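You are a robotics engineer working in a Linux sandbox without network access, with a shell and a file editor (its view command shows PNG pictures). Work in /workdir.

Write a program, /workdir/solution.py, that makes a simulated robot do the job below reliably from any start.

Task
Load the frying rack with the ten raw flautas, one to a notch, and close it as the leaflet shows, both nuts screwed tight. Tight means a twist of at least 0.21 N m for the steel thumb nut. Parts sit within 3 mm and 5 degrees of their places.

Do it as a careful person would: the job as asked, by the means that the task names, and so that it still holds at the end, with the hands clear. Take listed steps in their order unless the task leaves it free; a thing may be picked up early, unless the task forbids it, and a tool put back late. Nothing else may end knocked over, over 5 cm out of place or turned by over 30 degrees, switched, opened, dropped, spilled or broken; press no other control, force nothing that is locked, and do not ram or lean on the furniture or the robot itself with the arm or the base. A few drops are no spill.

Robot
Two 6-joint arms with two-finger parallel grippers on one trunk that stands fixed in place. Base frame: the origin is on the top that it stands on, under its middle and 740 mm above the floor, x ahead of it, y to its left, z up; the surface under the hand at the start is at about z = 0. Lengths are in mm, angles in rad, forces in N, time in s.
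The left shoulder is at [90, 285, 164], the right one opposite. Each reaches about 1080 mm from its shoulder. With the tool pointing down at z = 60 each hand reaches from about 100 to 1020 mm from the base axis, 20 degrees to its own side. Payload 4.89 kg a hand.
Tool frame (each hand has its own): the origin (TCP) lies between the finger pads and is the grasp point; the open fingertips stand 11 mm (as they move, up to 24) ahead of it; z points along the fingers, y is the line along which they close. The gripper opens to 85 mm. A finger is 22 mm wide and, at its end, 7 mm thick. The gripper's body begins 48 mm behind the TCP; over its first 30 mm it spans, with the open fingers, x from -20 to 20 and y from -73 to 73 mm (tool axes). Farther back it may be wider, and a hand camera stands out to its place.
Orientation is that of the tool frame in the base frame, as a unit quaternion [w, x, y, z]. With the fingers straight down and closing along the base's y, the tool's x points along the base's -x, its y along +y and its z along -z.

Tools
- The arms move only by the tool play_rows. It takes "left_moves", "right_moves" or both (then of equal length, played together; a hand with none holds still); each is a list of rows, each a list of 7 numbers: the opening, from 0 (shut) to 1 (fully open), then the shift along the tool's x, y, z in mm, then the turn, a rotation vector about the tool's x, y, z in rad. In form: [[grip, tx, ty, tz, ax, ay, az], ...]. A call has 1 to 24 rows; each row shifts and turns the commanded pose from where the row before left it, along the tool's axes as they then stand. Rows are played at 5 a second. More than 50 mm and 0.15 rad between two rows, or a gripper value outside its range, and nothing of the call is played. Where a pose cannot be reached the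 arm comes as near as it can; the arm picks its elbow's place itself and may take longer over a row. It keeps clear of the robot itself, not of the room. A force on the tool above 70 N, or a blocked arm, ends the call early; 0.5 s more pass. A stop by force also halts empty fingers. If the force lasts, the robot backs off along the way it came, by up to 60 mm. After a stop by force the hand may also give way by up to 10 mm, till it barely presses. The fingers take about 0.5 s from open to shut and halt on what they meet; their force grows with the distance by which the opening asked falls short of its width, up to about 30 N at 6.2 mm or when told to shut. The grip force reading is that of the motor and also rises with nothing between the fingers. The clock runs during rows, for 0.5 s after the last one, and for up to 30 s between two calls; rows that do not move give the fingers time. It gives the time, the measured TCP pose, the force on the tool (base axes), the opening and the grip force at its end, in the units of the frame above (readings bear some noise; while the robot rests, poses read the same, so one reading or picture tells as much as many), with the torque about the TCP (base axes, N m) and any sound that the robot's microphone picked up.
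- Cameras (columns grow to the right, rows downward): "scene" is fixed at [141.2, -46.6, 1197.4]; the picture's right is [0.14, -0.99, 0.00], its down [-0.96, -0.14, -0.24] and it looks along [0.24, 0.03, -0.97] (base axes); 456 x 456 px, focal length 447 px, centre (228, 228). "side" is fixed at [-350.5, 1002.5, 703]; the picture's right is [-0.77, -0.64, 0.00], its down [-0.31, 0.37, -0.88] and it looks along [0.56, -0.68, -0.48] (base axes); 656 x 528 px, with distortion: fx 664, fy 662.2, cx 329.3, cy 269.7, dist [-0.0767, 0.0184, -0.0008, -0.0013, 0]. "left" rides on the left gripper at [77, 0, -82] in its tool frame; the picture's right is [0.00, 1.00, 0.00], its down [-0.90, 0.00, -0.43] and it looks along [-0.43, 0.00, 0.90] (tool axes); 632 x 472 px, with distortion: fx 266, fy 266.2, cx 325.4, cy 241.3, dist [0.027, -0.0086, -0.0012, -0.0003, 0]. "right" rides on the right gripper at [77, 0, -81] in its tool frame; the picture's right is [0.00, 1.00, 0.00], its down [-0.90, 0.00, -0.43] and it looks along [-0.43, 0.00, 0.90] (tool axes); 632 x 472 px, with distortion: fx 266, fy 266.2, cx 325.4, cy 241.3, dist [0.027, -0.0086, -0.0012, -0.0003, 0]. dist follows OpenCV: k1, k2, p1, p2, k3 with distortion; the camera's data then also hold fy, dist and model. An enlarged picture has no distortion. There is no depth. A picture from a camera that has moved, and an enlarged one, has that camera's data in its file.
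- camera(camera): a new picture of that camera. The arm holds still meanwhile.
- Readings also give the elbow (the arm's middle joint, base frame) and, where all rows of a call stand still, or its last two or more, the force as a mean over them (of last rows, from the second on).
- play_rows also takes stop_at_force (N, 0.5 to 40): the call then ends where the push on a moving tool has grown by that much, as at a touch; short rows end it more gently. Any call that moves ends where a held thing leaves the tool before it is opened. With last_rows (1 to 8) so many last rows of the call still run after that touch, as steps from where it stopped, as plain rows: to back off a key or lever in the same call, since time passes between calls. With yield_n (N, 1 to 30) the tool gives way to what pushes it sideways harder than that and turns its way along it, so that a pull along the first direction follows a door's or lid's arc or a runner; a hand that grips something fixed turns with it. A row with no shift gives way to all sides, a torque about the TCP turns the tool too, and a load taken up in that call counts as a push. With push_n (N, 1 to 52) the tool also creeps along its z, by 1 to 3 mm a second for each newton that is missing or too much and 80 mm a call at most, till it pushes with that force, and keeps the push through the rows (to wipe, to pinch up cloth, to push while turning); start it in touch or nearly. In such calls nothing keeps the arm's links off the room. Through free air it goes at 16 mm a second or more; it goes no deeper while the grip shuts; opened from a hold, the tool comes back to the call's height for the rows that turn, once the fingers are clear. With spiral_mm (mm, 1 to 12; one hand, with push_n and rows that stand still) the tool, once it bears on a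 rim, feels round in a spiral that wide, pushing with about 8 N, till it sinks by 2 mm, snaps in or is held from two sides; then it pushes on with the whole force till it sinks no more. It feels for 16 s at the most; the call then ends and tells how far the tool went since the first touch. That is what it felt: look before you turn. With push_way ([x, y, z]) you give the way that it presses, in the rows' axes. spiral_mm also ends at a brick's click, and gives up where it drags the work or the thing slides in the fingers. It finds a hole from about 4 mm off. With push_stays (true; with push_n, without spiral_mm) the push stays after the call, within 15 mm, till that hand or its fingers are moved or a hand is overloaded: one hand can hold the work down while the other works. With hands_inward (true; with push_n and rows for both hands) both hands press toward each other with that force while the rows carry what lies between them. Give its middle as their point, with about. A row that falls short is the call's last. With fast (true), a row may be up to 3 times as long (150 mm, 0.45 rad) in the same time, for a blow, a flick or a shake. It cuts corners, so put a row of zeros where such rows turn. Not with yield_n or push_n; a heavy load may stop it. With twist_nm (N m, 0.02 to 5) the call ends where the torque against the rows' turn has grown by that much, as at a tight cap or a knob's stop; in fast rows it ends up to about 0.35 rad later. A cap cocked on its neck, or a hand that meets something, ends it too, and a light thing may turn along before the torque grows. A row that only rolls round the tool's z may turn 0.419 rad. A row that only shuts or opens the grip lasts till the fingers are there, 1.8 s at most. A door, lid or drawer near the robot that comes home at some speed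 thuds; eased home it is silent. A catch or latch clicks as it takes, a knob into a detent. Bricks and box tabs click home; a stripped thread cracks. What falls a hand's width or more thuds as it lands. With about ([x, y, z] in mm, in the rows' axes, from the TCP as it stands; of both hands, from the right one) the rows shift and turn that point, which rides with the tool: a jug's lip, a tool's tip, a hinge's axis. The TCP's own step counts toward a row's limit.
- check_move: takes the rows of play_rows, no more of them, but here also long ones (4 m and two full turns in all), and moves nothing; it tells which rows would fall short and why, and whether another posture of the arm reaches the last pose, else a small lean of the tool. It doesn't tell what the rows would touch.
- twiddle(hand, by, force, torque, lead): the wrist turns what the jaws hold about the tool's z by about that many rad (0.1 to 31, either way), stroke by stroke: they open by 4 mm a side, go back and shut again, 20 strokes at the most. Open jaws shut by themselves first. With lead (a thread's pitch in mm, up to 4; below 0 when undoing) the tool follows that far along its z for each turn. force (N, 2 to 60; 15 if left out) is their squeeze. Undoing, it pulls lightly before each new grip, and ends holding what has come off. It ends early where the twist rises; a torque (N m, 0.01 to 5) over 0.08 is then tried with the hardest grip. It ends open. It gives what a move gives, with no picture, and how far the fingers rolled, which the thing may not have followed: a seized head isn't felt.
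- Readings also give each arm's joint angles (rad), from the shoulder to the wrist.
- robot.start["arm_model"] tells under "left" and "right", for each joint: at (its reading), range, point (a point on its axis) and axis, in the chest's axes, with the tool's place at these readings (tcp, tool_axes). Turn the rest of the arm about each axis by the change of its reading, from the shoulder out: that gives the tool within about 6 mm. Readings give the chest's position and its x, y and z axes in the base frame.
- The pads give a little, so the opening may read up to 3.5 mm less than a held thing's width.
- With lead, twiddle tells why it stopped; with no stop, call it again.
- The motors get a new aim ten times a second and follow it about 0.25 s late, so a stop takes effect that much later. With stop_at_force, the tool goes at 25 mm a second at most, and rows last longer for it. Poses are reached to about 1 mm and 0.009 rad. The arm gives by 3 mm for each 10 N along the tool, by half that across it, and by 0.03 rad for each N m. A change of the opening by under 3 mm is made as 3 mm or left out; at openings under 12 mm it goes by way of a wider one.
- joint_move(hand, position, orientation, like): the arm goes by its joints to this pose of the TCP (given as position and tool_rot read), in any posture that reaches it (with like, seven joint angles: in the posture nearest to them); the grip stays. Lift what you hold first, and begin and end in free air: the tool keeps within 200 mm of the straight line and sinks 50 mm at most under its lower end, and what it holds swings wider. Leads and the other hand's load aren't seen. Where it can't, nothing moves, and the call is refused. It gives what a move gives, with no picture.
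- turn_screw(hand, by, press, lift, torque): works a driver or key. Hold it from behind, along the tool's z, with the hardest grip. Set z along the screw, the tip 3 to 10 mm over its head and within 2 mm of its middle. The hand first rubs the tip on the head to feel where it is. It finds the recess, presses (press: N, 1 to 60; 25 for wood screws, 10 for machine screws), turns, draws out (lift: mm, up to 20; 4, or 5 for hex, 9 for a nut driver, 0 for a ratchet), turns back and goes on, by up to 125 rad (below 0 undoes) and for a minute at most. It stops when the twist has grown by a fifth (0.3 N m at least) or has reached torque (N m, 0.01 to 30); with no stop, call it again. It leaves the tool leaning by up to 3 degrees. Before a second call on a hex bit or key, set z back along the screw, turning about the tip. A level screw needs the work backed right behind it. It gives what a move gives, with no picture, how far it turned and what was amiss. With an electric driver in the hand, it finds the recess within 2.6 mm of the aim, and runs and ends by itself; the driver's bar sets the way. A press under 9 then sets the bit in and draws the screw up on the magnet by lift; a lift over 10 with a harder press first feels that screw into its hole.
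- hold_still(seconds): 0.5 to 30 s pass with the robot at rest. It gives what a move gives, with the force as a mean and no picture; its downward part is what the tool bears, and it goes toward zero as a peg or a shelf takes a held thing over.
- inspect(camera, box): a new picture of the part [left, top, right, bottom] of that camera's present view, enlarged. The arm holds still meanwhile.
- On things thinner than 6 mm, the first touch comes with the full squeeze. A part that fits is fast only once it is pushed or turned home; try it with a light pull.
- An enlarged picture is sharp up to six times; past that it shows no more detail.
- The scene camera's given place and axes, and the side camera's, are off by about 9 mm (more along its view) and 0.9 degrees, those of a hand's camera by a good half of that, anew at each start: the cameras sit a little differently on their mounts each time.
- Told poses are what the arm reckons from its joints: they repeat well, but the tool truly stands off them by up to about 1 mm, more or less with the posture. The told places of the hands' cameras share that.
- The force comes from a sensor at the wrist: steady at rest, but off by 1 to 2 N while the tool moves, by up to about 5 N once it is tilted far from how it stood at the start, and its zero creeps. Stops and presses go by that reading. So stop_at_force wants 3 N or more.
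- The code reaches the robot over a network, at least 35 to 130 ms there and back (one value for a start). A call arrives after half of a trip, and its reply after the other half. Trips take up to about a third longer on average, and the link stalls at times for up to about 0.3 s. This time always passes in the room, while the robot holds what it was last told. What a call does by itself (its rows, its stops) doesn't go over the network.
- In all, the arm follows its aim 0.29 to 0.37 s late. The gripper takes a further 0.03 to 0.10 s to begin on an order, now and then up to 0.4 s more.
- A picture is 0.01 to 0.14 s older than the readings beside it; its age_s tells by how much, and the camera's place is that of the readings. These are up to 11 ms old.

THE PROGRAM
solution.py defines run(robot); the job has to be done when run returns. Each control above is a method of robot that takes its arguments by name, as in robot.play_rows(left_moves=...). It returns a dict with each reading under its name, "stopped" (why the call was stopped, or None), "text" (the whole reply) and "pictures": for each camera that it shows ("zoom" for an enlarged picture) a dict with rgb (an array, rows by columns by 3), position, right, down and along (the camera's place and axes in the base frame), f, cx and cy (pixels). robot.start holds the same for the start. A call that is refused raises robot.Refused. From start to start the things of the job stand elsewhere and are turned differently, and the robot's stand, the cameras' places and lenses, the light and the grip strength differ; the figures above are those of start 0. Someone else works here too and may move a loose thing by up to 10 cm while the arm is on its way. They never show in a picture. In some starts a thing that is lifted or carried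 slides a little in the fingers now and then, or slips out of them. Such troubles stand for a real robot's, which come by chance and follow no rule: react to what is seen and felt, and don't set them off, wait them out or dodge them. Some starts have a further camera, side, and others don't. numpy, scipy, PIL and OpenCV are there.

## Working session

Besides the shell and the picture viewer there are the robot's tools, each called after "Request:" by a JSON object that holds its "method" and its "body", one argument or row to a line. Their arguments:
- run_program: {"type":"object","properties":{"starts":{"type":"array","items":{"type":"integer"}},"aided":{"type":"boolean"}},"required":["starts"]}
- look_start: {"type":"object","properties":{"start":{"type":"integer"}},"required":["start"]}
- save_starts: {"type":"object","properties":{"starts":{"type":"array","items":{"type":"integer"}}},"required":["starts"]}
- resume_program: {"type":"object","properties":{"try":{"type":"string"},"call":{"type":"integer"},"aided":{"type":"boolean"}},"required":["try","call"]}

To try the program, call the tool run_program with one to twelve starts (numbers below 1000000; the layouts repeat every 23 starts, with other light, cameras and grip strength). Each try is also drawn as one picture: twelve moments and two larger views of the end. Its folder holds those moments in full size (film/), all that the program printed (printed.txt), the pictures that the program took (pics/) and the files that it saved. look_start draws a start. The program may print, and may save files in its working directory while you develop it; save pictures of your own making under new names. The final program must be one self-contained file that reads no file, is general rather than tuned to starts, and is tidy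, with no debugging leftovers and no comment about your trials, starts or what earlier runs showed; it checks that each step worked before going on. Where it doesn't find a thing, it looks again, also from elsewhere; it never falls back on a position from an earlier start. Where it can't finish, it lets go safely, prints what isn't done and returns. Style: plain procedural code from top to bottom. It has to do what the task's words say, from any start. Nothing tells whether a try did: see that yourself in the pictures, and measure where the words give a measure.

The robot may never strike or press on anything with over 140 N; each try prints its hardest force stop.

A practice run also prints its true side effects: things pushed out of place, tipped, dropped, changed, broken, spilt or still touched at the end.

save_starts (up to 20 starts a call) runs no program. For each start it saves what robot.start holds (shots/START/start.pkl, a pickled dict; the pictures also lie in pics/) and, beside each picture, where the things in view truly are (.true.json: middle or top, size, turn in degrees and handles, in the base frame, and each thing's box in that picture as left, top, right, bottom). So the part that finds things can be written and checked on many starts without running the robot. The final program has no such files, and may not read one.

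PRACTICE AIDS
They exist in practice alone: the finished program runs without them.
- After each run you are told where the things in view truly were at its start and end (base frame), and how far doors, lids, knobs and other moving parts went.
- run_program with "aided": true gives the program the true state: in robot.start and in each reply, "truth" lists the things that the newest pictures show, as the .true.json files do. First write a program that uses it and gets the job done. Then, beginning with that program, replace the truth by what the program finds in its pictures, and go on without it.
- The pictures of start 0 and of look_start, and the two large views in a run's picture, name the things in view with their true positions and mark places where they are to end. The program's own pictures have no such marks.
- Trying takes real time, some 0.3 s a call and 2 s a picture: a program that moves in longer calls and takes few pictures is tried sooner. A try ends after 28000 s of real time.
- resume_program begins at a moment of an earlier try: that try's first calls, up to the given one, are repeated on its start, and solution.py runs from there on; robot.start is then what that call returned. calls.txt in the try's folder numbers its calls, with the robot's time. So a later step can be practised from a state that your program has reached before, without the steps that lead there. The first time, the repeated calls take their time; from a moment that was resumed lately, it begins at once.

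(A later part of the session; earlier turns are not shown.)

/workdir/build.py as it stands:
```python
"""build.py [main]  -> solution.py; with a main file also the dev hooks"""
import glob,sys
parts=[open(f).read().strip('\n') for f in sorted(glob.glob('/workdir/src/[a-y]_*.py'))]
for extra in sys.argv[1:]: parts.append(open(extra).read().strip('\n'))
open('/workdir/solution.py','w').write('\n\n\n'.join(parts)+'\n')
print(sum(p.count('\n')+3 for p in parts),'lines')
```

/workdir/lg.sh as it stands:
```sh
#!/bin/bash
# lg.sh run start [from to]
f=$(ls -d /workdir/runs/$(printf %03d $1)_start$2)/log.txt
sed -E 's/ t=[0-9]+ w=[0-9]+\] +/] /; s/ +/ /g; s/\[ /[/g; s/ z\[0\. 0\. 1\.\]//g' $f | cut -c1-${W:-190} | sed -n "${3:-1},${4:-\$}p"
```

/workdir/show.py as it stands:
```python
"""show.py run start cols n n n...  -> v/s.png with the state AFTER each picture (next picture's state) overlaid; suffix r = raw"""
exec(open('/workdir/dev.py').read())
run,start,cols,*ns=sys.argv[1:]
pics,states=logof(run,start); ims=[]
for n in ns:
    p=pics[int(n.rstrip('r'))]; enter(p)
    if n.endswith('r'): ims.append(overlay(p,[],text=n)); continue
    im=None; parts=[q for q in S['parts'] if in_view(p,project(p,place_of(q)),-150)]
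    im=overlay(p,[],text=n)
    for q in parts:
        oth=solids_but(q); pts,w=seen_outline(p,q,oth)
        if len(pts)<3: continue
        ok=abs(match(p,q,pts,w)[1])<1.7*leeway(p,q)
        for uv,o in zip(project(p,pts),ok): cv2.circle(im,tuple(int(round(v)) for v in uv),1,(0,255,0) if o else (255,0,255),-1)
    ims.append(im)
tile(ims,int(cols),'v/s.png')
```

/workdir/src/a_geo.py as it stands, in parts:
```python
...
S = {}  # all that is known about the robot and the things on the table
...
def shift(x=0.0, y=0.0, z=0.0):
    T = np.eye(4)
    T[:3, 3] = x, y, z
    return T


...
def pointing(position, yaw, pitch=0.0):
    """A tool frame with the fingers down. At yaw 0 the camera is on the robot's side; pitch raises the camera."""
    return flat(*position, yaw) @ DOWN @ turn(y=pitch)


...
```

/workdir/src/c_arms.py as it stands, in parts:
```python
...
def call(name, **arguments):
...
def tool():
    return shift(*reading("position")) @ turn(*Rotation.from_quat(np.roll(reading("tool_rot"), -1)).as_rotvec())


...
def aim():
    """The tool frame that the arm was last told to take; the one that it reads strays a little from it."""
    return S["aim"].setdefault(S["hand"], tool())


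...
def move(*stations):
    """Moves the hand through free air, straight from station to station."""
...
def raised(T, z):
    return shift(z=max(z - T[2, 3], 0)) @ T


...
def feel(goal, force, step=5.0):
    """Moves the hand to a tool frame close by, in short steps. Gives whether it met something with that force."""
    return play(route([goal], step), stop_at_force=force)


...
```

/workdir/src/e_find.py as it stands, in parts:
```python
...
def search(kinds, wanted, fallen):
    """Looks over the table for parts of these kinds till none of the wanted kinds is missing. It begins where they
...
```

View /workdir/runs/048_start254/film.png

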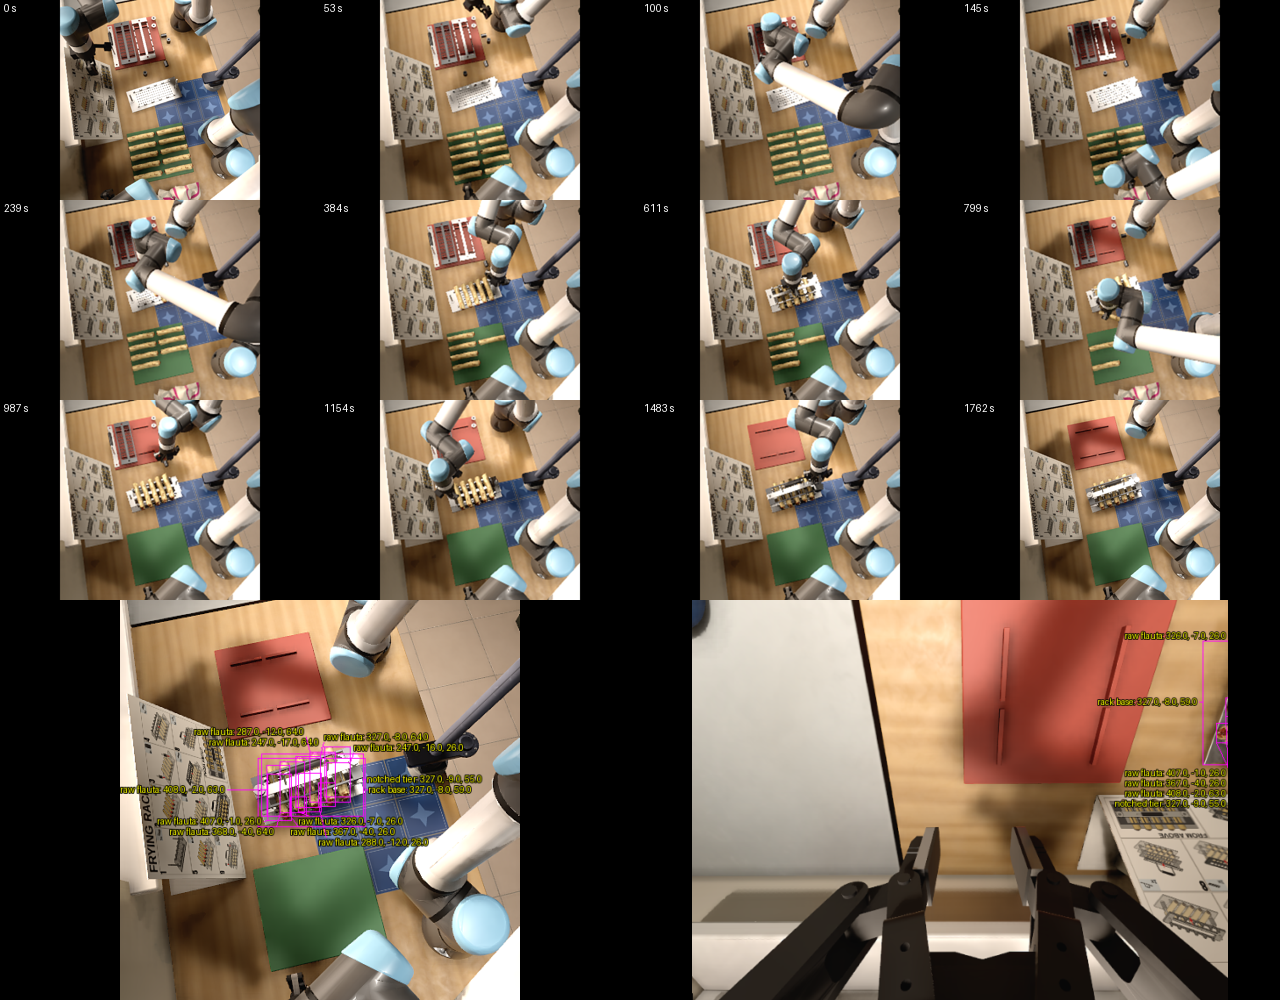

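```bash
cd /workdir && W=260 ./lg.sh 48 254 | sed -n 222,283p | cut -c1-250; grep -nE "^(23[6-9]|24[0-9]|52[3-9]|53[0-1]|55[3-7])\b" runs/048_start254/calls.txt | cut -c1-220 | head -30
```

```text
[514] sits -> True flauta L0.74 [0.04 1.2 -0.5 ]
[514] sits -> True flauta L0.92 [0.49 0.31 -0.29]
[514] ==== FILL flauta [81. 0. 63.5]
[515] set_opening -> 37.2 None at [370.2 -30.8 153.6] F[0.6 -0.2 -1.1] M[0.06 0.04 0.02] w37.2 g0.1
[516] choose_grip -> left [flauta[443.5 342.3 18.4] yaw-0.8 z[-0. 0. 1.] L0.71, T[469.5 341.9 37.3] yaw-0.01 lean[0. 0.26], 23.20]
[518] travel -> T[502.8 341.5 162.9] yaw-0.01 lean[0. 0.26]
[519] refit -> True [pic44] flauta[443.9 342.3 18. ] yaw-0.8 z[-0. 0. 1.] L0.87
[520] feel -> False at [482. 342.3 81. ] F[-0.8 0.8 -0.2] M[-0.12 -0.13 0.06] w37.2 g0.1 err[0.45 0.54 0.58]
[521] refit -> True [pic44, pic45] flauta[443.9 342.3 18.2] yaw-0.8 z[0. -0. 1.] L0.77
[523] feel -> False at [470.6 342.6 36.4] F[-0.7 0.4 -0.3] M[-0.08 -0.13 0.05] w37.2 g0.0 err[0.53 0.7 -0.62]
[524] STOP stopped in row 2 (left hand): the held thing left the tool; the commanded pose is now the measured one [470.5 342.5 36.4] [-1.1 0.6 -0.6]
[524] set_opening -> 21.7 None at [470.5 342.5 36.4] F[-1.1 0.6 -0.6] M[-0.1 -0.17 0.06] w21.6 g0.0
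[525] set_opening -> 26.58888888888889 None at [470.5 342.5 36.3] F[-0.6 0.5 -0.5] M[-0.08 -0.1 0.05] w26.8 g0.1
[526] set_opening -> 20.58888888888889 None at [470.5 342.5 36.3] F[-1. 0.6 -0.6] M[-0.08 -0.15 0.06] w21.6 g1.5
[527] set_opening -> 25.81111111111111 None at [470.5 342.5 36.3] F[-1.1 0.4 -0.7] M[-0.07 -0.16 0.05] w26.4 g0.1
[528] STOP stopped in row 2 (left hand): the held thing left the tool; the commanded pose is now the measured one [470.6 342.4 36.3] [-0.6 0.1 -0.3]
[528] set_opening -> 19.81111111111111 None at [470.6 342.4 36.3] F[-0.6 0.1 -0.3] M[-0.02 -0.1 0.04] w20.9 g0.8
[529] set_opening -> 24.877777777777776 None at [470.5 342.4 36.2] F[-0.6 0.1 -0.2] M[-0.03 -0.11 0.05] w24.4 g0.1
[530] set_opening -> 18.877777777777776 None at [470.5 342.4 36.3] F[-0.5 0.2 -0.2] M[-0.05 -0.1 0.04] w20.5 g4.4
[532] choose_seat -> [F[81. 0. 63.5], 0]
[532] put_in F[81. 0. 63.5] 0
[534] STOP stopped in row 5 (left hand): the held thing left the tool; the commanded pose is now the measured one [475.2 309.5 171.9] [0.1 0.8 -0.3]
[534] travel raised Setback the flauta left the fingers
[534] put_in raised Setback the flauta left the fingers
[534] back_off
[534] forget flauta[449.3 313. 153.2] yaw-8.1 z[-0.02 0.01 1. ] L0.77
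[536] ==== FILL flauta [81. 0. 63.5]
[539] travel -> T[503.1 296.8 354.4] yaw-0.27 lean[0.07 0.24]
[540] look_at -> pic46 [449.3 313.03 0. ]
[540] candidates -> flauta 8: [467. 318. 18.]0.77 [466. 318. 18.]0.77 [522. 239. 11.]0.53 [522. 239. 11.]0.53 [395. 75. 56.]0.47 [410. 161. 12.]0.46 [522. 258. 12.]0.46 [522. 258. 12.]0.46 [394. 74. 55.]0.46 [403. 161. 12.]0.44 [463. 160. 12.]0.42 [3
[543] travel -> T[506.4 227. 168.3] yaw-1.15 lean[0.47 0.21]
[544] look_at -> pic47 [466.59 317.69 17.74]
[544] note flauta[466.6 317.7 17.7] yaw177.3 z[-0. -0. 1.] L0.77 -> True ['flauta[466.7 317.8 16.9] yaw177.1 z[-0.01 0.11 0.99] L0.81', 'flauta[466.7 317.8 16.9] yaw177.0 z[-0.03 -0.14 0.99] L0.80']
[545] set_opening -> 37.2 None at [506.2 226.9 168.1] F[0.2 0.2 -1.7] M[0.08 -0.03 0.05] w37.6 g0.0
[546] choose_grip -> left [flauta[466.7 317.9 16.6] yaw177.2 z[0. -0. 1.] L0.76, T[492.8 316.6 35.4] yaw-0.05 lean[0.01 0.26], 23.20]
[548] travel -> T[526.4 315. 161. ] yaw-0.05 lean[0.01 0.26]
[549] refit -> True [pic48] flauta[466.9 317.4 15. ] yaw177.1 z[0. -0. 1.] L0.76
[550] feel -> False at [504.3 316. 77.8] F[-0.7 0.1 -0.1] M[-0.03 -0.13 0.03] w37.6 g0.0 err[-0.32 0.46 0.47]
[551] refit -> True [pic48, pic49] flauta[466.9 317.4 14.7] yaw177.2 z[-0. 0. 1.] L0.75
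[553] feel -> False at [491.8 316.4 33.1] F[-0.3 0.4 -0.3] M[-0.04 -0.05 0.02] w37.6 g0.0 err[-1.08 0.26 -0.53]
[554] set_opening -> 21.7 None at [492.1 316.2 33.7] F[0.4 0.2 2.4] M[-0.14 -0.03 0.02] w22.0 g1.3
[555] set_opening -> 26.877777777777776 None at [492.1 316.1 33.4] F[-0.5 0.2 2.3] M[-0.08 -0.02 0.01] w27.3 g0.1
[556] set_opening -> 20.877777777777776 None at [492.4 317.1 33.7] F[-1.2 1.5 3. ] M[-0.09 -0.09 0.04] w20.9 g10.8
[558] choose_seat -> [F[81. 0. 63.5], 0]
[558] put_in F[81. 0. 63.5] 0
[560] travel -> T[410.4 -26.4 187.4] yaw-1.47 lean[0.26 0.03]
[561] follow_rack -> pic50 base[327.5 -8.9 -0. ] yaw5. L0.67
[561] look_in_hand -> True pic50 [19.99 -0.09 24.83] rot[257. -0. -966.] kept 0.52 slid 0.53 [20.22 -0.08 25.83]
[562] feel -> False at [410.1 -26.7 106.3] F[0.2 0.5 -1.3] M[-0.05 -0.04 0.01] w20.9 g10.7 err[-0.6 -0.14 -0.05]
[563] follow_rack -> pic51 base[327. -9. 0.1] yaw5. L0.68
[563] look_in_hand -> True pic51 [20.09 -0.09 24.86] rot[257. -0. -966.] kept 0.48 slid 0.49 [20.66 -0.09 26.2 ]
[565] feel -> False at [409.9 -27.2 82.4] F[0.5 -0.1 -1. ] M[0. 0.01 0.02] w20.9 g12.0 err[-0.35 -0.67 -0.01]
[566] set_opening -> 28.2 None at [409.9 -27.2 82.4] F[0.1 -0.1 -0.5] M[0.01 -0.04 0.01] w27.9 g0.0
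[567] ==== FILL spacer [-122. 0. 66.5]
[568] follow_rack -> pic52 base[327.1 -8.8 -0.3] yaw5. L0.74
[568] sits -> True flauta L0.49 [-0.2 -0.37 -0.95]
[568] sits -> True flauta L0.81 [-1.06 0.86 -0.87]
[568] sits -> True flauta L0.83 [0.21 0.79 0.18]
[568] sits -> True flauta L0.81 [0.86 0.23 -0.29]
[568] sits -> True flauta L0.68 [-0.97 0.91 -1.55]
[568] ==== FILL spacer [-122. 0. 66.5]
[570] travel -> T[430. 480. 330.] yaw0.00 lean[0. -0.]
236:236 377.2 s play_rows
237:237 378.6 s play_rows
238:238 384.1 s play_rows
239:239 385.7 s play_rows
240:240 387.0 s play_rows
241:241 388.6 s play_rows
242:242 388.7 s inspect
243:243 390.9 s play_rows
244:244 391.1 s check_move
245:245 391.2 s check_move
246:246 391.4 s check_move
247:247 393.5 s play_rows
248:248 393.6 s inspect
249:249 398.3 s play_rows
523:523 902.5 s play_rows
524:524 904.7 s play_rows
525:525 906.1 s play_rows
526:526 907.5 s play_rows
527:527 908.8 s play_rows
528:528 910.4 s play_rows
529:529 911.7 s play_rows
530:530 913.1 s play_rows
531:531 914.6 s play_rows
553:553 945.6 s play_rows
554:554 946.9 s play_rows
555:555 948.3 s play_rows
556:556 949.6 s play_rows
557:557 951.2 s play_rows
```

```bash
cd /workdir && python3 show.py 48 254 3 44 45 47r 49 51 52r; echo; for d in runs/04[2478]_start*; do grep -hE "set_opening -> (21\.7|2[0-1]\.[0-9]{3,}|1[89]\.[0-9]{3,}) " $d/log.txt | sed -E "s/.*\[([0-9]+) t.*-> ([0-9.]{4,5})[0-9]* None at \[ *([-0-9. ]+)\].* w([0-9.]+) g([0-9.]+)/$(basename $d) \1 \2 \4 \5/" ; done > /tmp/grips.txt; wc -l /tmp/grips.txt; awk '$3!="21.7" || $5<3' /tmp/grips.txt
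```

```text
369 /tmp/grips.txt
042_start223 165 21.7 23.8 2.8
042_start223 167 21.21 23.8 4.0
042_start227 399 21.7 24.1 2.6
042_start227 401 21.16 23.7 4.0
047_start247 114 21.7 24.0 2.7
047_start247 116 21.18 23.7 5.2
047_start250 181 21.7 24.0 2.8
047_start250 183 21.21 23.6 3.8
048_start254 524 21.7 21.6 0.0
048_start254 526 20.58 21.6 1.5
048_start254 528 19.81 20.9 0.8
048_start254 530 18.87 20.5 4.4
048_start254 554 21.7 22.0 1.3
048_start254 556 20.87 20.9 10.8
```

View /workdir/v/s.png

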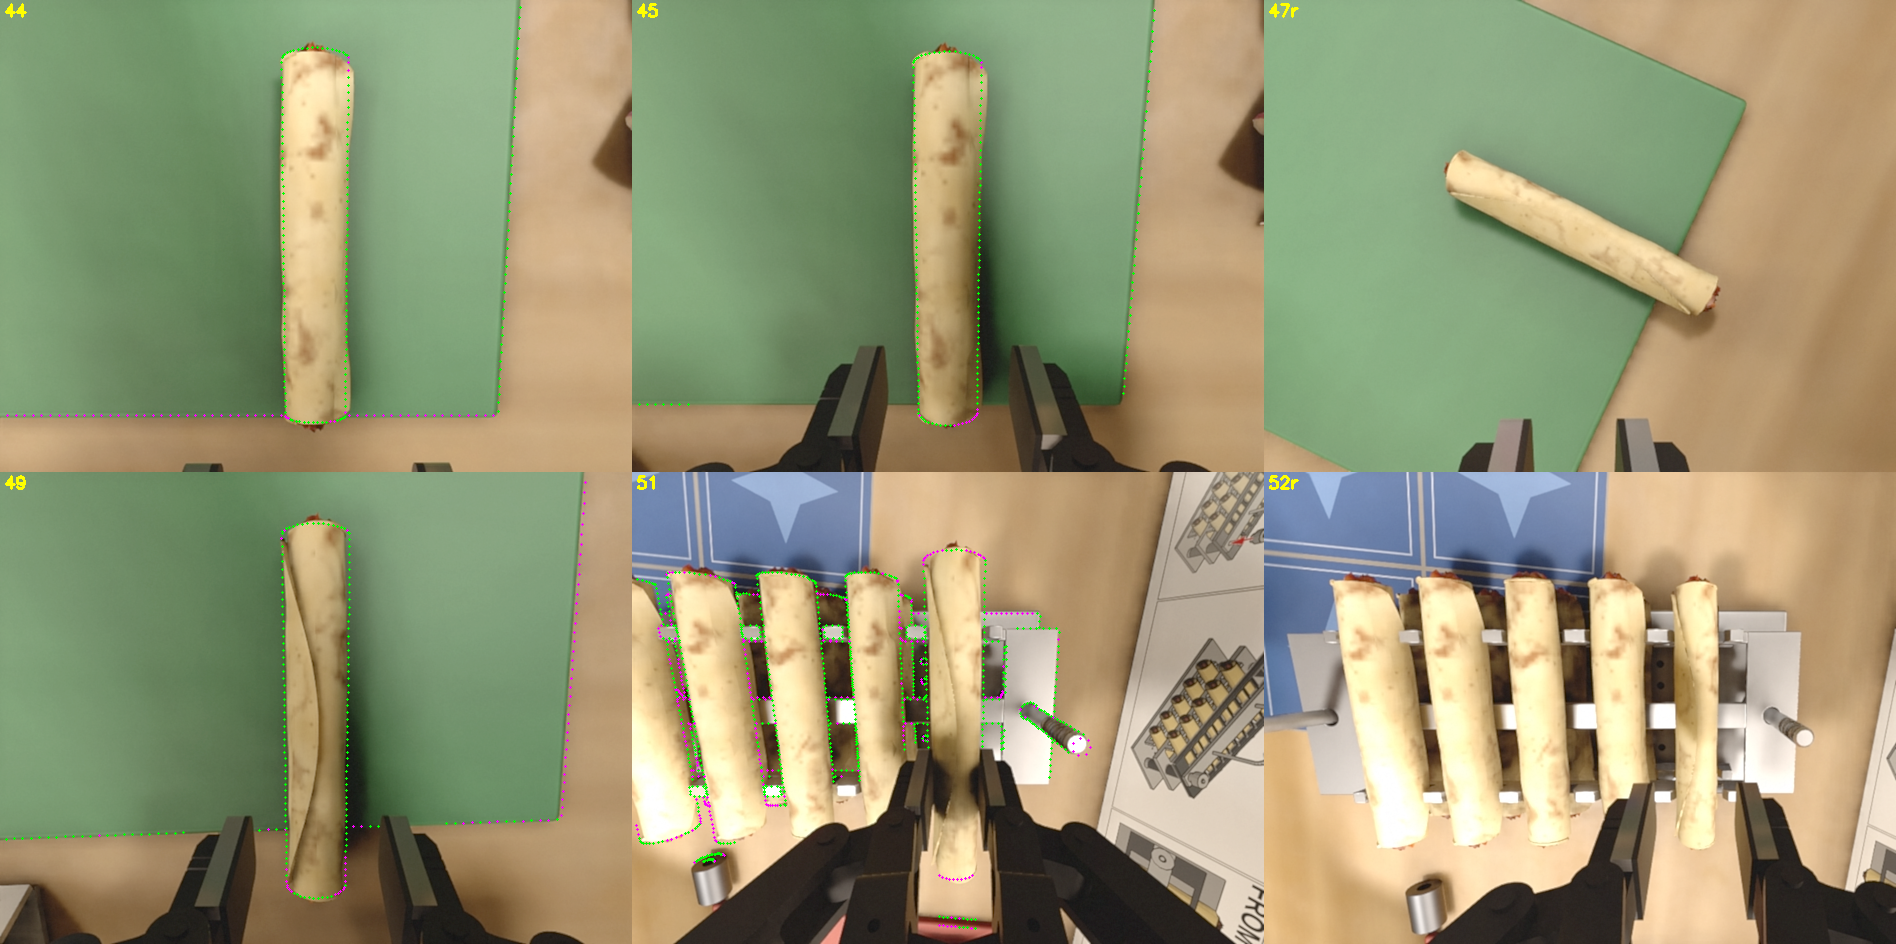

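```bash
cd /workdir && python3 - <<'E'
import re,glob,collections,numpy as np
rows=[]
for d in sorted(glob.glob('runs/0[1-4]*_start*')):
    try: L=open(d+'/log.txt').read().splitlines()
    except: continue
    for i,l in enumerate(L):
        m=re.search(r'^\[(\d+) t=(\d+).*set_opening -> (\d+\.\d+) None.* w([\d.]+) g([\d.]+)',l)
        if m and 18<float(m[3])<23.3:
            rows.append((d.split('/')[-1],int(m[1]),float(m[3]),float(m[4]),float(m[5]),'STOP' in L[i-1]))
print(len(rows), collections.Counter(round(r[2],1) for r in rows).most_common(12))
a=[r for r in rows if r[2]==21.7]
g=np.array([r[4] for r in a]); w=np.array([r[3] for r in a])
print(np.histogram(g,np.arange(0,13,0.5)))
for W in np.unique(w.round(1)): 
    s=abs(w-W)<0.01; print(W,s.sum(),g[s].min(),g[s].mean().round(1),g[s].max())
print([r for r in rows if r[5]])
print(sorted(a,key=lambda r:-r[4])[:15])
by=collections.defaultdict(list)
for r in a: by[r[0]].append(r[4])
print(sorted([(round(np.mean(v),1),round(max(v),1),k) for k,v in by.items()])[-10:])
E
grep -l "broken" runs/*/*.txt 2>/dev/null | head
```

```text
885 [(21.7, 874), (21.2, 5), (19.5, 2), (20.6, 1), (19.8, 1), (18.9, 1), (20.9, 1)]
(array([ 33,   6,   5,   3,   5,   7,  18,  42,  86, 122, 134, 107,  64,
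        77,  61,  43,  28,  21,  12,   0,   0,   0,   0,   0,   0]), array([ 0. ,  0.5,  1. ,  1.5,  2. ,  2.5,  3. ,  3.5,  4. ,  4.5,  5. ,
        5.5,  6. ,  6.5,  7. ,  7.5,  8. ,  8.5,  9. ,  9.5, 10. , 10.5,
       11. , 11.5, 12. , 12.5]))
21.1 2 0.0 0.0 0.1
21.2 7 0.0 0.1 0.1
21.3 1 0.1 0.1 0.1
21.4 3 0.0 0.0 0.1
21.6 7 0.0 0.1 0.3
21.7 1 0.1 0.1 0.1
21.9 2 0.1 0.4 0.7
22.0 6 0.0 0.3 1.3
22.1 4 0.0 0.5 2.0
22.4 4 0.9 1.4 1.8
22.5 11 0.2 1.0 2.2
22.8 5 1.4 2.5 3.6
22.9 2 2.7 2.8 3.0
23.0 5 6.6 6.7 6.8
23.1 34 6.0 7.7 9.2
23.2 51 3.6 7.2 9.3
23.3 5 7.9 8.3 8.9
23.5 218 3.6 5.7 9.3
23.6 212 2.1 5.4 9.3
23.7 163 3.0 5.3 8.6
23.8 97 2.8 5.8 9.1
23.9 9 3.2 4.6 5.9
24.0 16 2.7 4.2 6.0
24.1 7 2.6 4.4 5.9
24.2 1 4.8 4.8 4.8
31.2 1 0.1 0.1 0.1
[('025_start152', 445, 21.7, 22.5, 2.1, True), ('026_start139', 884, 21.7, 31.2, 0.1, True), ('026_start147', 3407, 21.7, 22.5, 1.5, True), ('027_start160', 251, 21.7, 22.9, 2.7, True), ('048_start254', 524, 21.7, 21.6, 0.0, True), ('048_start254', 528, 19.81111111111111, 20.9, 0.8, True)]
[('036_start203', 511, 21.7, 23.5, 9.3, False), ('042_start229', 111, 21.7, 23.2, 9.3, False), ('042_start229', 180, 21.7, 23.6, 9.3, False), ('044_start241', 155, 21.7, 23.2, 9.3, False), ('042_start225', 180, 21.7, 23.1, 9.2, False), ('042_start234', 199, 21.7, 23.2, 9.2, False), ('041_start213', 421, 21.7, 23.6, 9.1, False), ('041_start222', 401, 21.7, 23.8, 9.1, False), ('041_start222', 445, 21.7, 23.8, 9.1, False), ('042_start229', 354, 21.7, 23.6, 9.1, False), ('041_start222', 467, 21.7, 23.8, 9.0, False), ('042_start234', 130, 21.7, 23.2, 9.0, False), ('036_start203', 204, 21.7, 23.3, 8.9, False), ('042_start225', 438, 21.7, 23.1, 8.9, False), ('041_start222', 235, 21.7, 23.8, 8.8, False)]
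[(np.float64(7.1), 7.3, '041_start226'), (np.float64(7.3), 7.7, '038_start226'), (np.float64(7.3), 8.1, '042_start228'), (np.float64(7.5), 9.2, '042_start234'), (np.float64(7.5), 9.3, '042_start229'), (np.float64(7.7), 8.2, '047_start251'), (np.float64(7.7), 9.3, '036_start203'), (np.float64(7.9), 8.6, '038_start222'), (np.float64(8.4), 9.3, '044_start241'), (np.float64(8.6), 9.1, '041_start222')]
```

```bash
cd /workdir && cat > solution.py <<'E'
def run(robot):
    def g(w, n=2):
        r = robot.play_rows(left_moves=[[w / 85, 0, 0, 0, 0, 0, 0]] * n)
        print(w, r["t"], r["left_width"], r["left_grip_force"], r["left_force"], r["stopped"])
        return r
    print(robot.start["t"], robot.start["left_width"], robot.start["left_position"])
    print(g(21.7)["text"][:900])
    g(37.2)
    g(21.7)
    g(37.2)
    robot.play_rows(left_moves=[[37.2 / 85, 0, 0, -30, 0, 0, 0]] * 3)
E
```

```text
(no output)
```

Request:
{"method": "resume_program", "body": {
  "try": "048_start254",
  "call": 523
}}

```text
start 254: the program ran to its end; ended at 906 s after 5 calls; force stops 0; side effects: none; picture: runs/049_start254/film.png
truly, at the start (base frame, mm): rack base middle [327.0, -8.0, 59.0], turned -174.0 degrees; raw flauta middle [295.0, 392.0, 20.0], turned -91.0 degrees; raw flauta middle [294.0, 345.0, 20.0], turned -91.0 degrees; raw flauta middle [293.0, 298.0, 20.0], turned -91.0 degrees; raw flauta middle [292.0, 251.0, 20.0], turned -91.0 degrees; raw flauta middle [291.0, 204.0, 20.0], turned -91.0 degrees; dark spacer middle [223.0, -166.0, 10.0], turned -174.0 degrees; dark spacer middle [350.0, -132.0, 15.0], turned -37.0 degrees; raw flauta middle [445.0, 389.0, 20.0], turned -91.0 degrees; raw flauta middle [444.0, 342.0,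 20.0], turned -91.0 degrees; raw flauta middle [443.0, 295.0, 20.0], turned -91.0 degrees; raw flauta middle [442.0, 248.0, 20.0], turned -91.0 degrees; raw flauta middle [441.0, 201.0, 20.0], turned -91.0 degrees; dark spacer middle [176.0, -302.0, 15.0], turned 50.0 degrees; dark spacer middle [195.0, -345.0, 10.0], turned 88.0 degrees; notched tier middle [315.0, -345.0, 31.0], turned -90.0 degrees
truly, at the end (base frame, mm): rack base middle [327.0, -8.0, 59.0], turned -174.0 degrees; raw flauta middle [247.0, -15.0, 26.0], turned -174.0 degrees; raw flauta middle [326.0, -7.0, 26.0], turned -174.0 degrees; raw flauta middle [407.0, -1.0, 26.0], turned -174.0 degrees; raw flauta middle [312.0, 251.0, 29.0], turned -92.0 degrees; raw flauta middle [367.0, -3.0, 26.0], turned -174.0 degrees; dark spacer middle [223.0, -166.0, 10.0], turned -174.0 degrees; dark spacer middle [205.0, -20.0, 29.0], turned -16.0 degrees; raw flauta middle [288.0, -12.0, 26.0], turned -174.0 degrees; raw flauta middle [444.0, 342.0, 20.0], turned -91.0 degrees; raw flauta middle [443.0, 295.0, 20.0], turned -91.0 degrees; raw flauta middle [443.0, 248.0, 20.0], turned -91.0 degrees; raw flauta middle [407.0, 97.0, 12.0], turned -105.0 degrees; dark spacer middle [448.0, 4.0, 29.0], turned 51.0 degrees; dark spacer middle [195.0, -345.0, 10.0], turned 88.0 degrees; notched tier middle [326.0, -8.0, 55.0], turned 6.0 degrees
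898.5 36.7 [415.6, 423.3, 60.7]
21.7 899.8 22.0 0.1 [-1.0, 0.4, -0.2] None
t: 899.8
left_position: [415.7, 423.3, 60.6]
left_tool_rot: [-0.132, -0.194, 0.972, -0.032]
left_force: [-1.0, 0.4, -0.2]
left_mean force: [-0.82, 0.51, -0.2]
left_wrist_torque: [-0.07, -0.14, 0.05]
left_width: 22.0
left_grip_force: 0.1
left_joint angles: [-0.403, 0.026, 0.0, 2.299, 2.053, 1.56, -0.009]
left_elbow: [72.9, 418.1, 588.9]
right_position: [431.4, -480.4, 341.2]
right_tool_rot: [-0.002, -0.003, 1.0, 0.001]
right_force: [0.5, 0.5, -0.2]
right_mean force: [0.27, 0.34, -0.09]
right_wrist_torque: [-0.09, 0.09, 0.0]
right_width: 24.4
right_grip_force: 0.0
right_joint angles: [-0.525, -0.333, 0.0, 1.859, 1.522, 1.571, -0.531]
right_elbow: [-56.9, -343.9, 566.0]
left joints allow a turn about the tool's z of: [2.967, -2.967]
chest position: [-0.0, 0.0, 164.0]
chest axes: [[1.0, 0.0, 0.0], [0.0, 1.0, 0.0], [0.0, 0.0, 1.0]]
37.2 901.1 36.7 0.1 [-0.9, 0.6, -0.3] None
21.7 902.5 22.0 0.0 [-0.8, 0.8, -0.4] None
37.2 904.2 36.7 0.0 [-0.8, 0.5, -0.2] None
```

```bash
cd /workdir; python3 - <<'E'
import re,glob,collections,numpy as np
for d in sorted(glob.glob('runs/0[1-4]*_start*')):
    try: L=open(d+'/log.txt').read().splitlines()
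    except: continue
    out=[]
    for i,l in enumerate(L):
        m=re.search(r'^\[(\d+) t=(\d+).*set_opening -> (\d+\.\d+) None at \[(.*?)\].* w([\d.]+) g([\d.]+)',l)
        if m and 18<float(m[3])<23.3 and float(m[5])<23.0:
            out.append(f"{m[1]}:{float(m[3]):.1f}>w{m[5]} g{m[6]}{' STOP' if 'STOP' in L[i-1] else ''} @{np.array(m[4].split(),float).round().astype(int).tolist()}")
    if out: print(d[5:],len(out),'; '.join(out[:7]))
E
```

```text
025_start152 4 445:21.7>w22.5 g2.1 STOP @[451, 337, 44]; 502:21.7>w22.5 g1.2 @[458, 338, 35]; 512:21.7>w22.5 g0.7 @[459, 339, 36]; 522:21.7>w22.5 g2.2 @[458, 340, 36]
026_start139 3 686:21.7>w22.0 g0.1 @[397, 158, 172]; 922:21.7>w22.8 g3.6 @[428, 101, 34]; 1146:21.7>w21.2 g0.1 @[372, 106, 173]
026_start141 13 96:21.7>w21.2 g0.0 @[348, 161, 171]; 117:21.7>w22.4 g1.8 @[281, 194, 42]; 138:21.7>w22.8 g2.9 @[280, 193, 42]; 157:21.7>w22.8 g2.5 @[281, 189, 42]; 176:21.7>w22.4 g1.7 @[278, 192, 42]; 197:21.7>w21.6 g0.2 @[278, 191, 44]; 209:21.7>w22.4 g0.9 @[278, 190, 43]
026_start147 12 133:21.7>w21.2 g0.0 @[440, -45, 174]; 245:21.7>w21.6 g0.1 @[444, -42, 173]; 3126:19.5>w19.5 g0.0 @[430, 480, 330]; 3148:19.5>w19.5 g0.0 @[430, 480, 330]; 3407:21.7>w22.5 g1.5 STOP @[492, 86, 38]; 3419:21.7>w22.5 g0.4 @[492, 86, 37]; 3431:21.7>w22.5 g0.5 @[492, 86, 38]
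026_start154 3 356:21.7>w21.2 g0.1 @[334, 159, 173]; 406:21.7>w22.0 g0.0 @[400, -38, 171]; 456:21.7>w22.0 g0.0 @[371, 114, 173]
027_start160 7 85:21.7>w21.1 g0.1 @[326, 179, 173]; 133:21.7>w21.7 g0.1 @[322, 380, 82]; 180:21.7>w22.0 g0.2 @[322, 288, 82]; 230:21.7>w22.0 g0.1 @[409, 132, 174]; 251:21.7>w22.9 g2.7 STOP @[415, 154, 40]; 253:21.2>w22.9 g3.2 @[415, 154, 40]; 282:21.7>w21.1 g0.0 @[478, 419, 174]
027_start161 5 80:21.7>w21.3 g0.1 @[306, 173, 173]; 130:21.7>w22.1 g0.0 @[318, 156, 173]; 212:21.7>w21.6 g0.1 @[335, 82, 172]; 259:21.7>w22.1 g0.1 @[314, 250, 81]; 309:21.7>w22.1 g0.0 @[347, 148, 174]
027_start162 5 92:21.7>w21.6 g0.1 @[302, 235, 173]; 229:21.7>w21.2 g0.0 @[316, 22, 173]; 281:21.7>w21.6 g0.1 @[330, 100, 173]; 331:21.7>w21.2 g0.1 @[354, 128, 172]; 381:21.7>w21.2 g0.1 @[384, 48, 172]
027_start163 3 85:21.7>w21.4 g0.0 @[320, 483, 83]; 135:21.7>w21.4 g0.0 @[332, 351, 174]; 458:21.7>w21.4 g0.1 @[417, 142, 172]
041_start212 1 433:21.7>w22.9 g3.0 @[438, 289, 42]
048_start254 6 524:21.7>w21.6 g0.0 STOP @[470, 342, 36]; 526:20.6>w21.6 g1.5 @[470, 342, 36]; 528:19.8>w20.9 g0.8 STOP @[471, 342, 36]; 530:18.9>w20.5 g4.4 @[470, 342, 36]; 554:21.7>w22.0 g1.3 @[492, 316, 34]; 556:20.9>w20.9 g10.8 @[492, 317, 34]
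```

```bash
cd /workdir && cat > /tmp/exp_head.py <<'E'
def prep(robot):
    S.update(robot=robot, reading=robot.start, hand="left", held=None, parts=[], aim={}, opening={"left": 37.2, "right": 24.0},
             shoulders={"left": np.array([90, 285, 164.]), "right": np.array([90, -285, 164.])})
def at(x, y):
    T = pointing([x + 26.5, y - 0.3, 38], -0.01, 0.26)
    g(37.2); move(raised(aim(), 120), T @ shift(z=-70), T @ shift(z=-20)); feel(T, 4, step=3.5)
def g(w, n=2, show=False):
    S["opening"]["left"] = w
    t = S["reading"]["t"]
    r = call("play_rows", left_moves=[[w / 85, 0, 0, 0, 0, 0, 0]] * n)
    out = "%.1f>w%.1f g%.1f t%.1f%s" % (w, r["left_width"], r["left_grip_force"], r["t"] - t, " STOP" if r["stopped"] else "")
    if show: print(out, end="; ")
    return r, out
def leave():
    g(37.2); move(aim() @ shift(z=-90))
E
cat /tmp/exp_head.py > /tmp/exp.py; cat >> /tmp/exp.py <<'E'
def run(robot):
    prep(robot)
    at(444, 342)
    for w in (22.7, 22.2, 21.7, 21.7, 21.2, 21.7, 20.7, 21.7, 20.2, 21.7, 19.7, 21.7):
        g(27); g(w, show=True)
    print()
    leave()
E
python3 build.py /tmp/exp.py
```

```text
1873 lines
```

Request:
{"method": "resume_program", "body": {
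  "try": "048_start254",
  "call": 523
}}

```text
start 254: the program ran to its end; ended at 939 s after 29 calls; force stops 0; side effects: rack flauta broken; picture: runs/050_start254/film.png
truly, at the start (base frame, mm): rack base middle [327.0, -8.0, 59.0], turned -174.0 degrees; raw flauta middle [295.0, 392.0, 20.0], turned -91.0 degrees; raw flauta middle [294.0, 345.0, 20.0], turned -91.0 degrees; raw flauta middle [293.0, 298.0, 20.0], turned -91.0 degrees; raw flauta middle [292.0, 251.0, 20.0], turned -91.0 degrees; raw flauta middle [291.0, 204.0, 20.0], turned -91.0 degrees; dark spacer middle [223.0, -166.0, 10.0], turned -174.0 degrees; dark spacer middle [350.0, -132.0, 15.0], turned -37.0 degrees; raw flauta middle [445.0, 389.0, 20.0], turned -91.0 degrees; raw flauta middle [444.0, 342.0, 20.0], turned -91.0 degrees; raw flauta middle [443.0, 295.0, 20.0], turned -91.0 degrees; raw flauta middle [442.0, 248.0, 20.0], turned -91.0 degrees; raw flauta middle [441.0, 201.0, 20.0], turned -91.0 degrees; dark spacer middle [176.0, -302.0, 15.0], turned 50.0 degrees; dark spacer middle [195.0, -345.0, 10.0], turned 88.0 degrees; notched tier middle [315.0, -345.0, 31.0], turned -90.0 degrees
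truly, at the end (base frame, mm): rack base middle [327.0, -8.0, 59.0], turned -174.0 degrees; raw flauta middle [247.0, -15.0, 26.0], turned -174.0 degrees; raw flauta middle [326.0, -7.0, 26.0], turned -174.0 degrees; raw flauta middle [407.0, -1.0, 26.0], turned -174.0 degrees; raw flauta middle [312.0, 251.0, 29.0], turned -92.0 degrees; raw flauta middle [367.0, -3.0, 26.0], turned -174.0 degrees; dark spacer middle [223.0, -166.0, 10.0], turned -174.0 degrees; raw flauta middle [288.0, -12.0, 26.0], turned -174.0 degrees; raw flauta middle [444.0, 342.0, 20.0], turned -91.0 degrees; raw flauta middle [443.0, 295.0, 20.0], turned -91.0 degrees; raw flauta middle [443.0, 248.0, 20.0], turned -91.0 degrees; raw flauta middle [407.0, 97.0, 12.0], turned -105.0 degrees; dark spacer middle [448.0, 4.0, 29.0], turned 51.0 degrees; dark spacer middle [195.0, -345.0, 10.0], turned 88.0 degrees; notched tier middle [326.0, -8.0, 55.0], turned 6.0 degrees; cover grid middle [420.0, -345.0, 24.0], turned -90.0 degrees
22.7>w22.4 g0.0 t1.7 STOP; 22.2>w22.4 g0.1 t1.3; 21.7>w22.0 g0.7 t1.2; 21.7>w22.0 g0.4 t1.4; 21.2>w21.6 g2.0 t1.4; 21.7>w22.0 g1.5 t1.1; 20.7>w20.9 g1.0 t1.5 STOP; 21.7>w22.0 g0.1 t1.3; 20.2>w20.9 g2.5 t1.1; 21.7>w21.6 g0.1 t1.1; 19.7>w20.9 g3.2 t1.1; 21.7>w21.1 g0.1 t1.3;
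```

```bash
cd /workdir && cat /tmp/exp_head.py > /tmp/exp.py; cat >> /tmp/exp.py <<'E'
def run(robot):
    prep(robot)
    for x, y in ((444, 342), (443, 295), (443, 248)):
        at(x, y)
        print(tool()[:3, 3], end=" ")
        for w in (25, 24.5, 24, 23.5, 23.5, 23.1, 23.1):
            g(w + 3.3); g(w, show=True)
        print()
        leave()
E
python3 build.py /tmp/exp.py
```

```text
1875 lines
```

Request:
{"method": "resume_program", "body": {
  "try": "048_start254",
  "call": 523
}}

```text
start 254: the program ran to its end; ended at 973 s after 57 calls; force stops 0; side effects: none; picture: runs/051_start254/film.png
truly, at the start (base frame, mm): rack base middle [327.0, -8.0, 59.0], turned -174.0 degrees; raw flauta middle [295.0, 392.0, 20.0], turned -91.0 degrees; raw flauta middle [294.0, 345.0, 20.0], turned -91.0 degrees; raw flauta middle [293.0, 298.0, 20.0], turned -91.0 degrees; raw flauta middle [292.0, 251.0, 20.0], turned -91.0 degrees; raw flauta middle [291.0, 204.0, 20.0], turned -91.0 degrees; dark spacer middle [223.0, -166.0, 10.0], turned -174.0 degrees; dark spacer middle [350.0, -132.0, 15.0], turned -37.0 degrees; raw flauta middle [445.0, 389.0, 20.0], turned -91.0 degrees; raw flauta middle [444.0, 342.0, 20.0], turned -91.0 degrees; raw flauta middle [443.0, 295.0, 20.0], turned -91.0 degrees; raw flauta middle [442.0, 248.0, 20.0], turned -91.0 degrees; raw flauta middle [441.0, 201.0, 20.0], turned -91.0 degrees; dark spacer middle [176.0, -302.0, 15.0], turned 50.0 degrees; dark spacer middle [195.0, -345.0, 10.0], turned 88.0 degrees; notched tier middle [315.0, -345.0, 31.0], turned -90.0 degrees
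truly, at the end (base frame, mm): rack base middle [327.0, -8.0, 59.0], turned -174.0 degrees; raw flauta middle [247.0, -15.0, 26.0], turned -174.0 degrees; raw flauta middle [326.0, -7.0, 26.0], turned -174.0 degrees; raw flauta middle [407.0, -1.0, 26.0], turned -174.0 degrees; raw flauta middle [312.0, 251.0, 29.0], turned -92.0 degrees; raw flauta middle [367.0, -3.0, 26.0], turned -174.0 degrees; dark spacer middle [223.0, -166.0, 10.0], turned -174.0 degrees; raw flauta middle [288.0, -12.0, 26.0], turned -174.0 degrees; raw flauta middle [444.0, 342.0, 20.0], turned -91.0 degrees; raw flauta middle [443.0, 295.0, 20.0], turned -90.0 degrees; raw flauta middle [443.0, 249.0, 20.0], turned -91.0 degrees; raw flauta middle [407.0, 97.0, 12.0], turned -105.0 degrees; dark spacer middle [448.0, 4.0, 29.0], turned 51.0 degrees; dark spacer middle [195.0, -345.0, 10.0], turned 88.0 degrees; notched tier middle [326.0, -8.0, 55.0], turned 6.0 degrees; cover grid middle [420.0, -345.0, 24.0], turned -90.0 degrees
[470.8 341.4  37.7] 25.0>w24.9 g0.0 t1.2; 24.5>w24.9 g0.1 t1.8; 24.0>w24.0 g0.2 t1.1; 23.5>w24.0 g1.8 t1.2; 23.5>w24.0 g1.0 t1.2; 23.1>w24.0 g2.4 t1.2; 23.1>w24.0 g1.0 t1.2; 
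[470.1 294.6  38.1] 25.0>w24.9 g0.1 t1.2; 24.5>w24.9 g0.0 t1.2; 24.0>w24.4 g1.3 t1.2; 23.5>w24.0 g2.3 t1.2; 23.5>w24.0 g1.0 t1.2; 23.1>w24.0 g2.4 t1.1; 23.1>w23.5 g3.8 t1.1; 
[469.6 247.7  38.1] 25.0>w25.5 g0.1 t1.1; 24.5>w24.4 g0.0 t1.1; 24.0>w24.4 g0.0 t1.3; 23.5>w24.0 g1.7 t1.1; 23.5>w24.0 g0.6 t1.2; 23.1>w24.0 g2.2 t1.1; 23.1>w23.5 g3.1 t1.1;
```

```bash
cd /workdir && cat /tmp/exp_head.py > /tmp/exp.py; cat >> /tmp/exp.py <<'E'
def run(robot):
    prep(robot)
    for x, y in ((444, 342), (443, 295), (443, 248)):
        at(x, y)
        print(tool()[:3, 3], end=" ")
        for w in np.arange(23.1, 19, -0.3):
            g(max(w + 3.3, 25.3)); r, out = g(w, show=True)
            if r["left_width"] < 22.7: break
        print()
        leave()
E
python3 build.py /tmp/exp.py
```

```text
1876 lines
```

Request:
{"method": "resume_program", "body": {
  "try": "048_start254",
  "call": 523
}}

```text
start 254: the program ran to its end; ended at 955 s after 39 calls; force stops 0; side effects: none; picture: runs/052_start254/film.png
truly, at the start (base frame, mm): rack base middle [327.0, -8.0, 59.0], turned -174.0 degrees; raw flauta middle [295.0, 392.0, 20.0], turned -91.0 degrees; raw flauta middle [294.0, 345.0, 20.0], turned -91.0 degrees; raw flauta middle [293.0, 298.0, 20.0], turned -91.0 degrees; raw flauta middle [292.0, 251.0, 20.0], turned -91.0 degrees; raw flauta middle [291.0, 204.0, 20.0], turned -91.0 degrees; dark spacer middle [223.0, -166.0, 10.0], turned -174.0 degrees; dark spacer middle [350.0, -132.0, 15.0], turned -37.0 degrees; raw flauta middle [445.0, 389.0, 20.0], turned -91.0 degrees; raw flauta middle [444.0, 342.0, 20.0], turned -91.0 degrees; raw flauta middle [443.0, 295.0, 20.0], turned -91.0 degrees; raw flauta middle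 [442.0, 248.0, 20.0], turned -91.0 degrees; raw flauta middle [441.0, 201.0, 20.0], turned -91.0 degrees; dark spacer middle [176.0, -302.0, 15.0], turned 50.0 degrees; dark spacer middle [195.0, -345.0, 10.0], turned 88.0 degrees; notched tier middle [315.0, -345.0, 31.0], turned -90.0 degrees
truly, at the end (base frame, mm): rack base middle [327.0, -8.0, 59.0], turned -174.0 degrees; raw flauta middle [247.0, -15.0, 26.0], turned -174.0 degrees; raw flauta middle [326.0, -7.0, 26.0], turned -174.0 degrees; raw flauta middle [407.0, -1.0, 26.0], turned -174.0 degrees; raw flauta middle [312.0, 251.0, 29.0], turned -92.0 degrees; raw flauta middle [367.0, -3.0, 26.0], turned -174.0 degrees; dark spacer middle [223.0, -166.0, 10.0], turned -174.0 degrees; raw flauta middle [288.0, -12.0, 26.0], turned -174.0 degrees; raw flauta middle [444.0, 342.0, 20.0], turned -91.0 degrees; raw flauta middle [443.0, 296.0, 20.0], turned -91.0 degrees; raw flauta middle [443.0, 249.0, 20.0], turned -91.0 degrees; raw flauta middle [407.0, 97.0, 12.0], turned -105.0 degrees; dark spacer middle [448.0, 4.0, 29.0], turned 51.0 degrees; dark spacer middle [195.0, -345.0, 10.0], turned 88.0 degrees; notched tier middle [326.0, -8.0, 55.0], turned 6.0 degrees; cover grid middle [420.0, -345.0, 24.0], turned -90.0 degrees
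[470.8 341.4  37.7] 23.1>w24.0 g2.7 t1.2; 22.8>w23.5 g3.6 t1.8; 22.5>w23.5 g3.0 t1.1; 22.2>w22.0 g0.3 t1.9 STOP; 
[469.2 294.8  38.2] 23.1>w23.5 g3.0 t1.1; 22.8>w23.5 g3.2 t1.1; 22.5>w23.5 g4.1 t1.1; 22.2>w22.0 g0.5 t1.8 STOP; 
[469.4 248.4  38.1] 23.1>w24.0 g2.6 t1.2; 22.8>w23.5 g3.2 t1.2; 22.5>w23.5 g3.1 t1.2; 22.2>w22.0 g0.2 t1.9 STOP;
```

```bash
cd /workdir && cat /tmp/exp_head.py > /tmp/exp.py; cat >> /tmp/exp.py <<'E'
def run(robot):
    prep(robot)
    for (x, y), start in zip(((444, 342), (443, 295), (443, 248)), (37.2, 28.7, 33)):
        at(x, y)
        print(start, tool()[:3, 3], end=" ")
        for i in range(22):
            g(start); r, out = g(21.7, show=True)
            if r["left_width"] < 22.7: break
        print()
        leave()
E
python3 build.py /tmp/exp.py
```

```text
1876 lines
```

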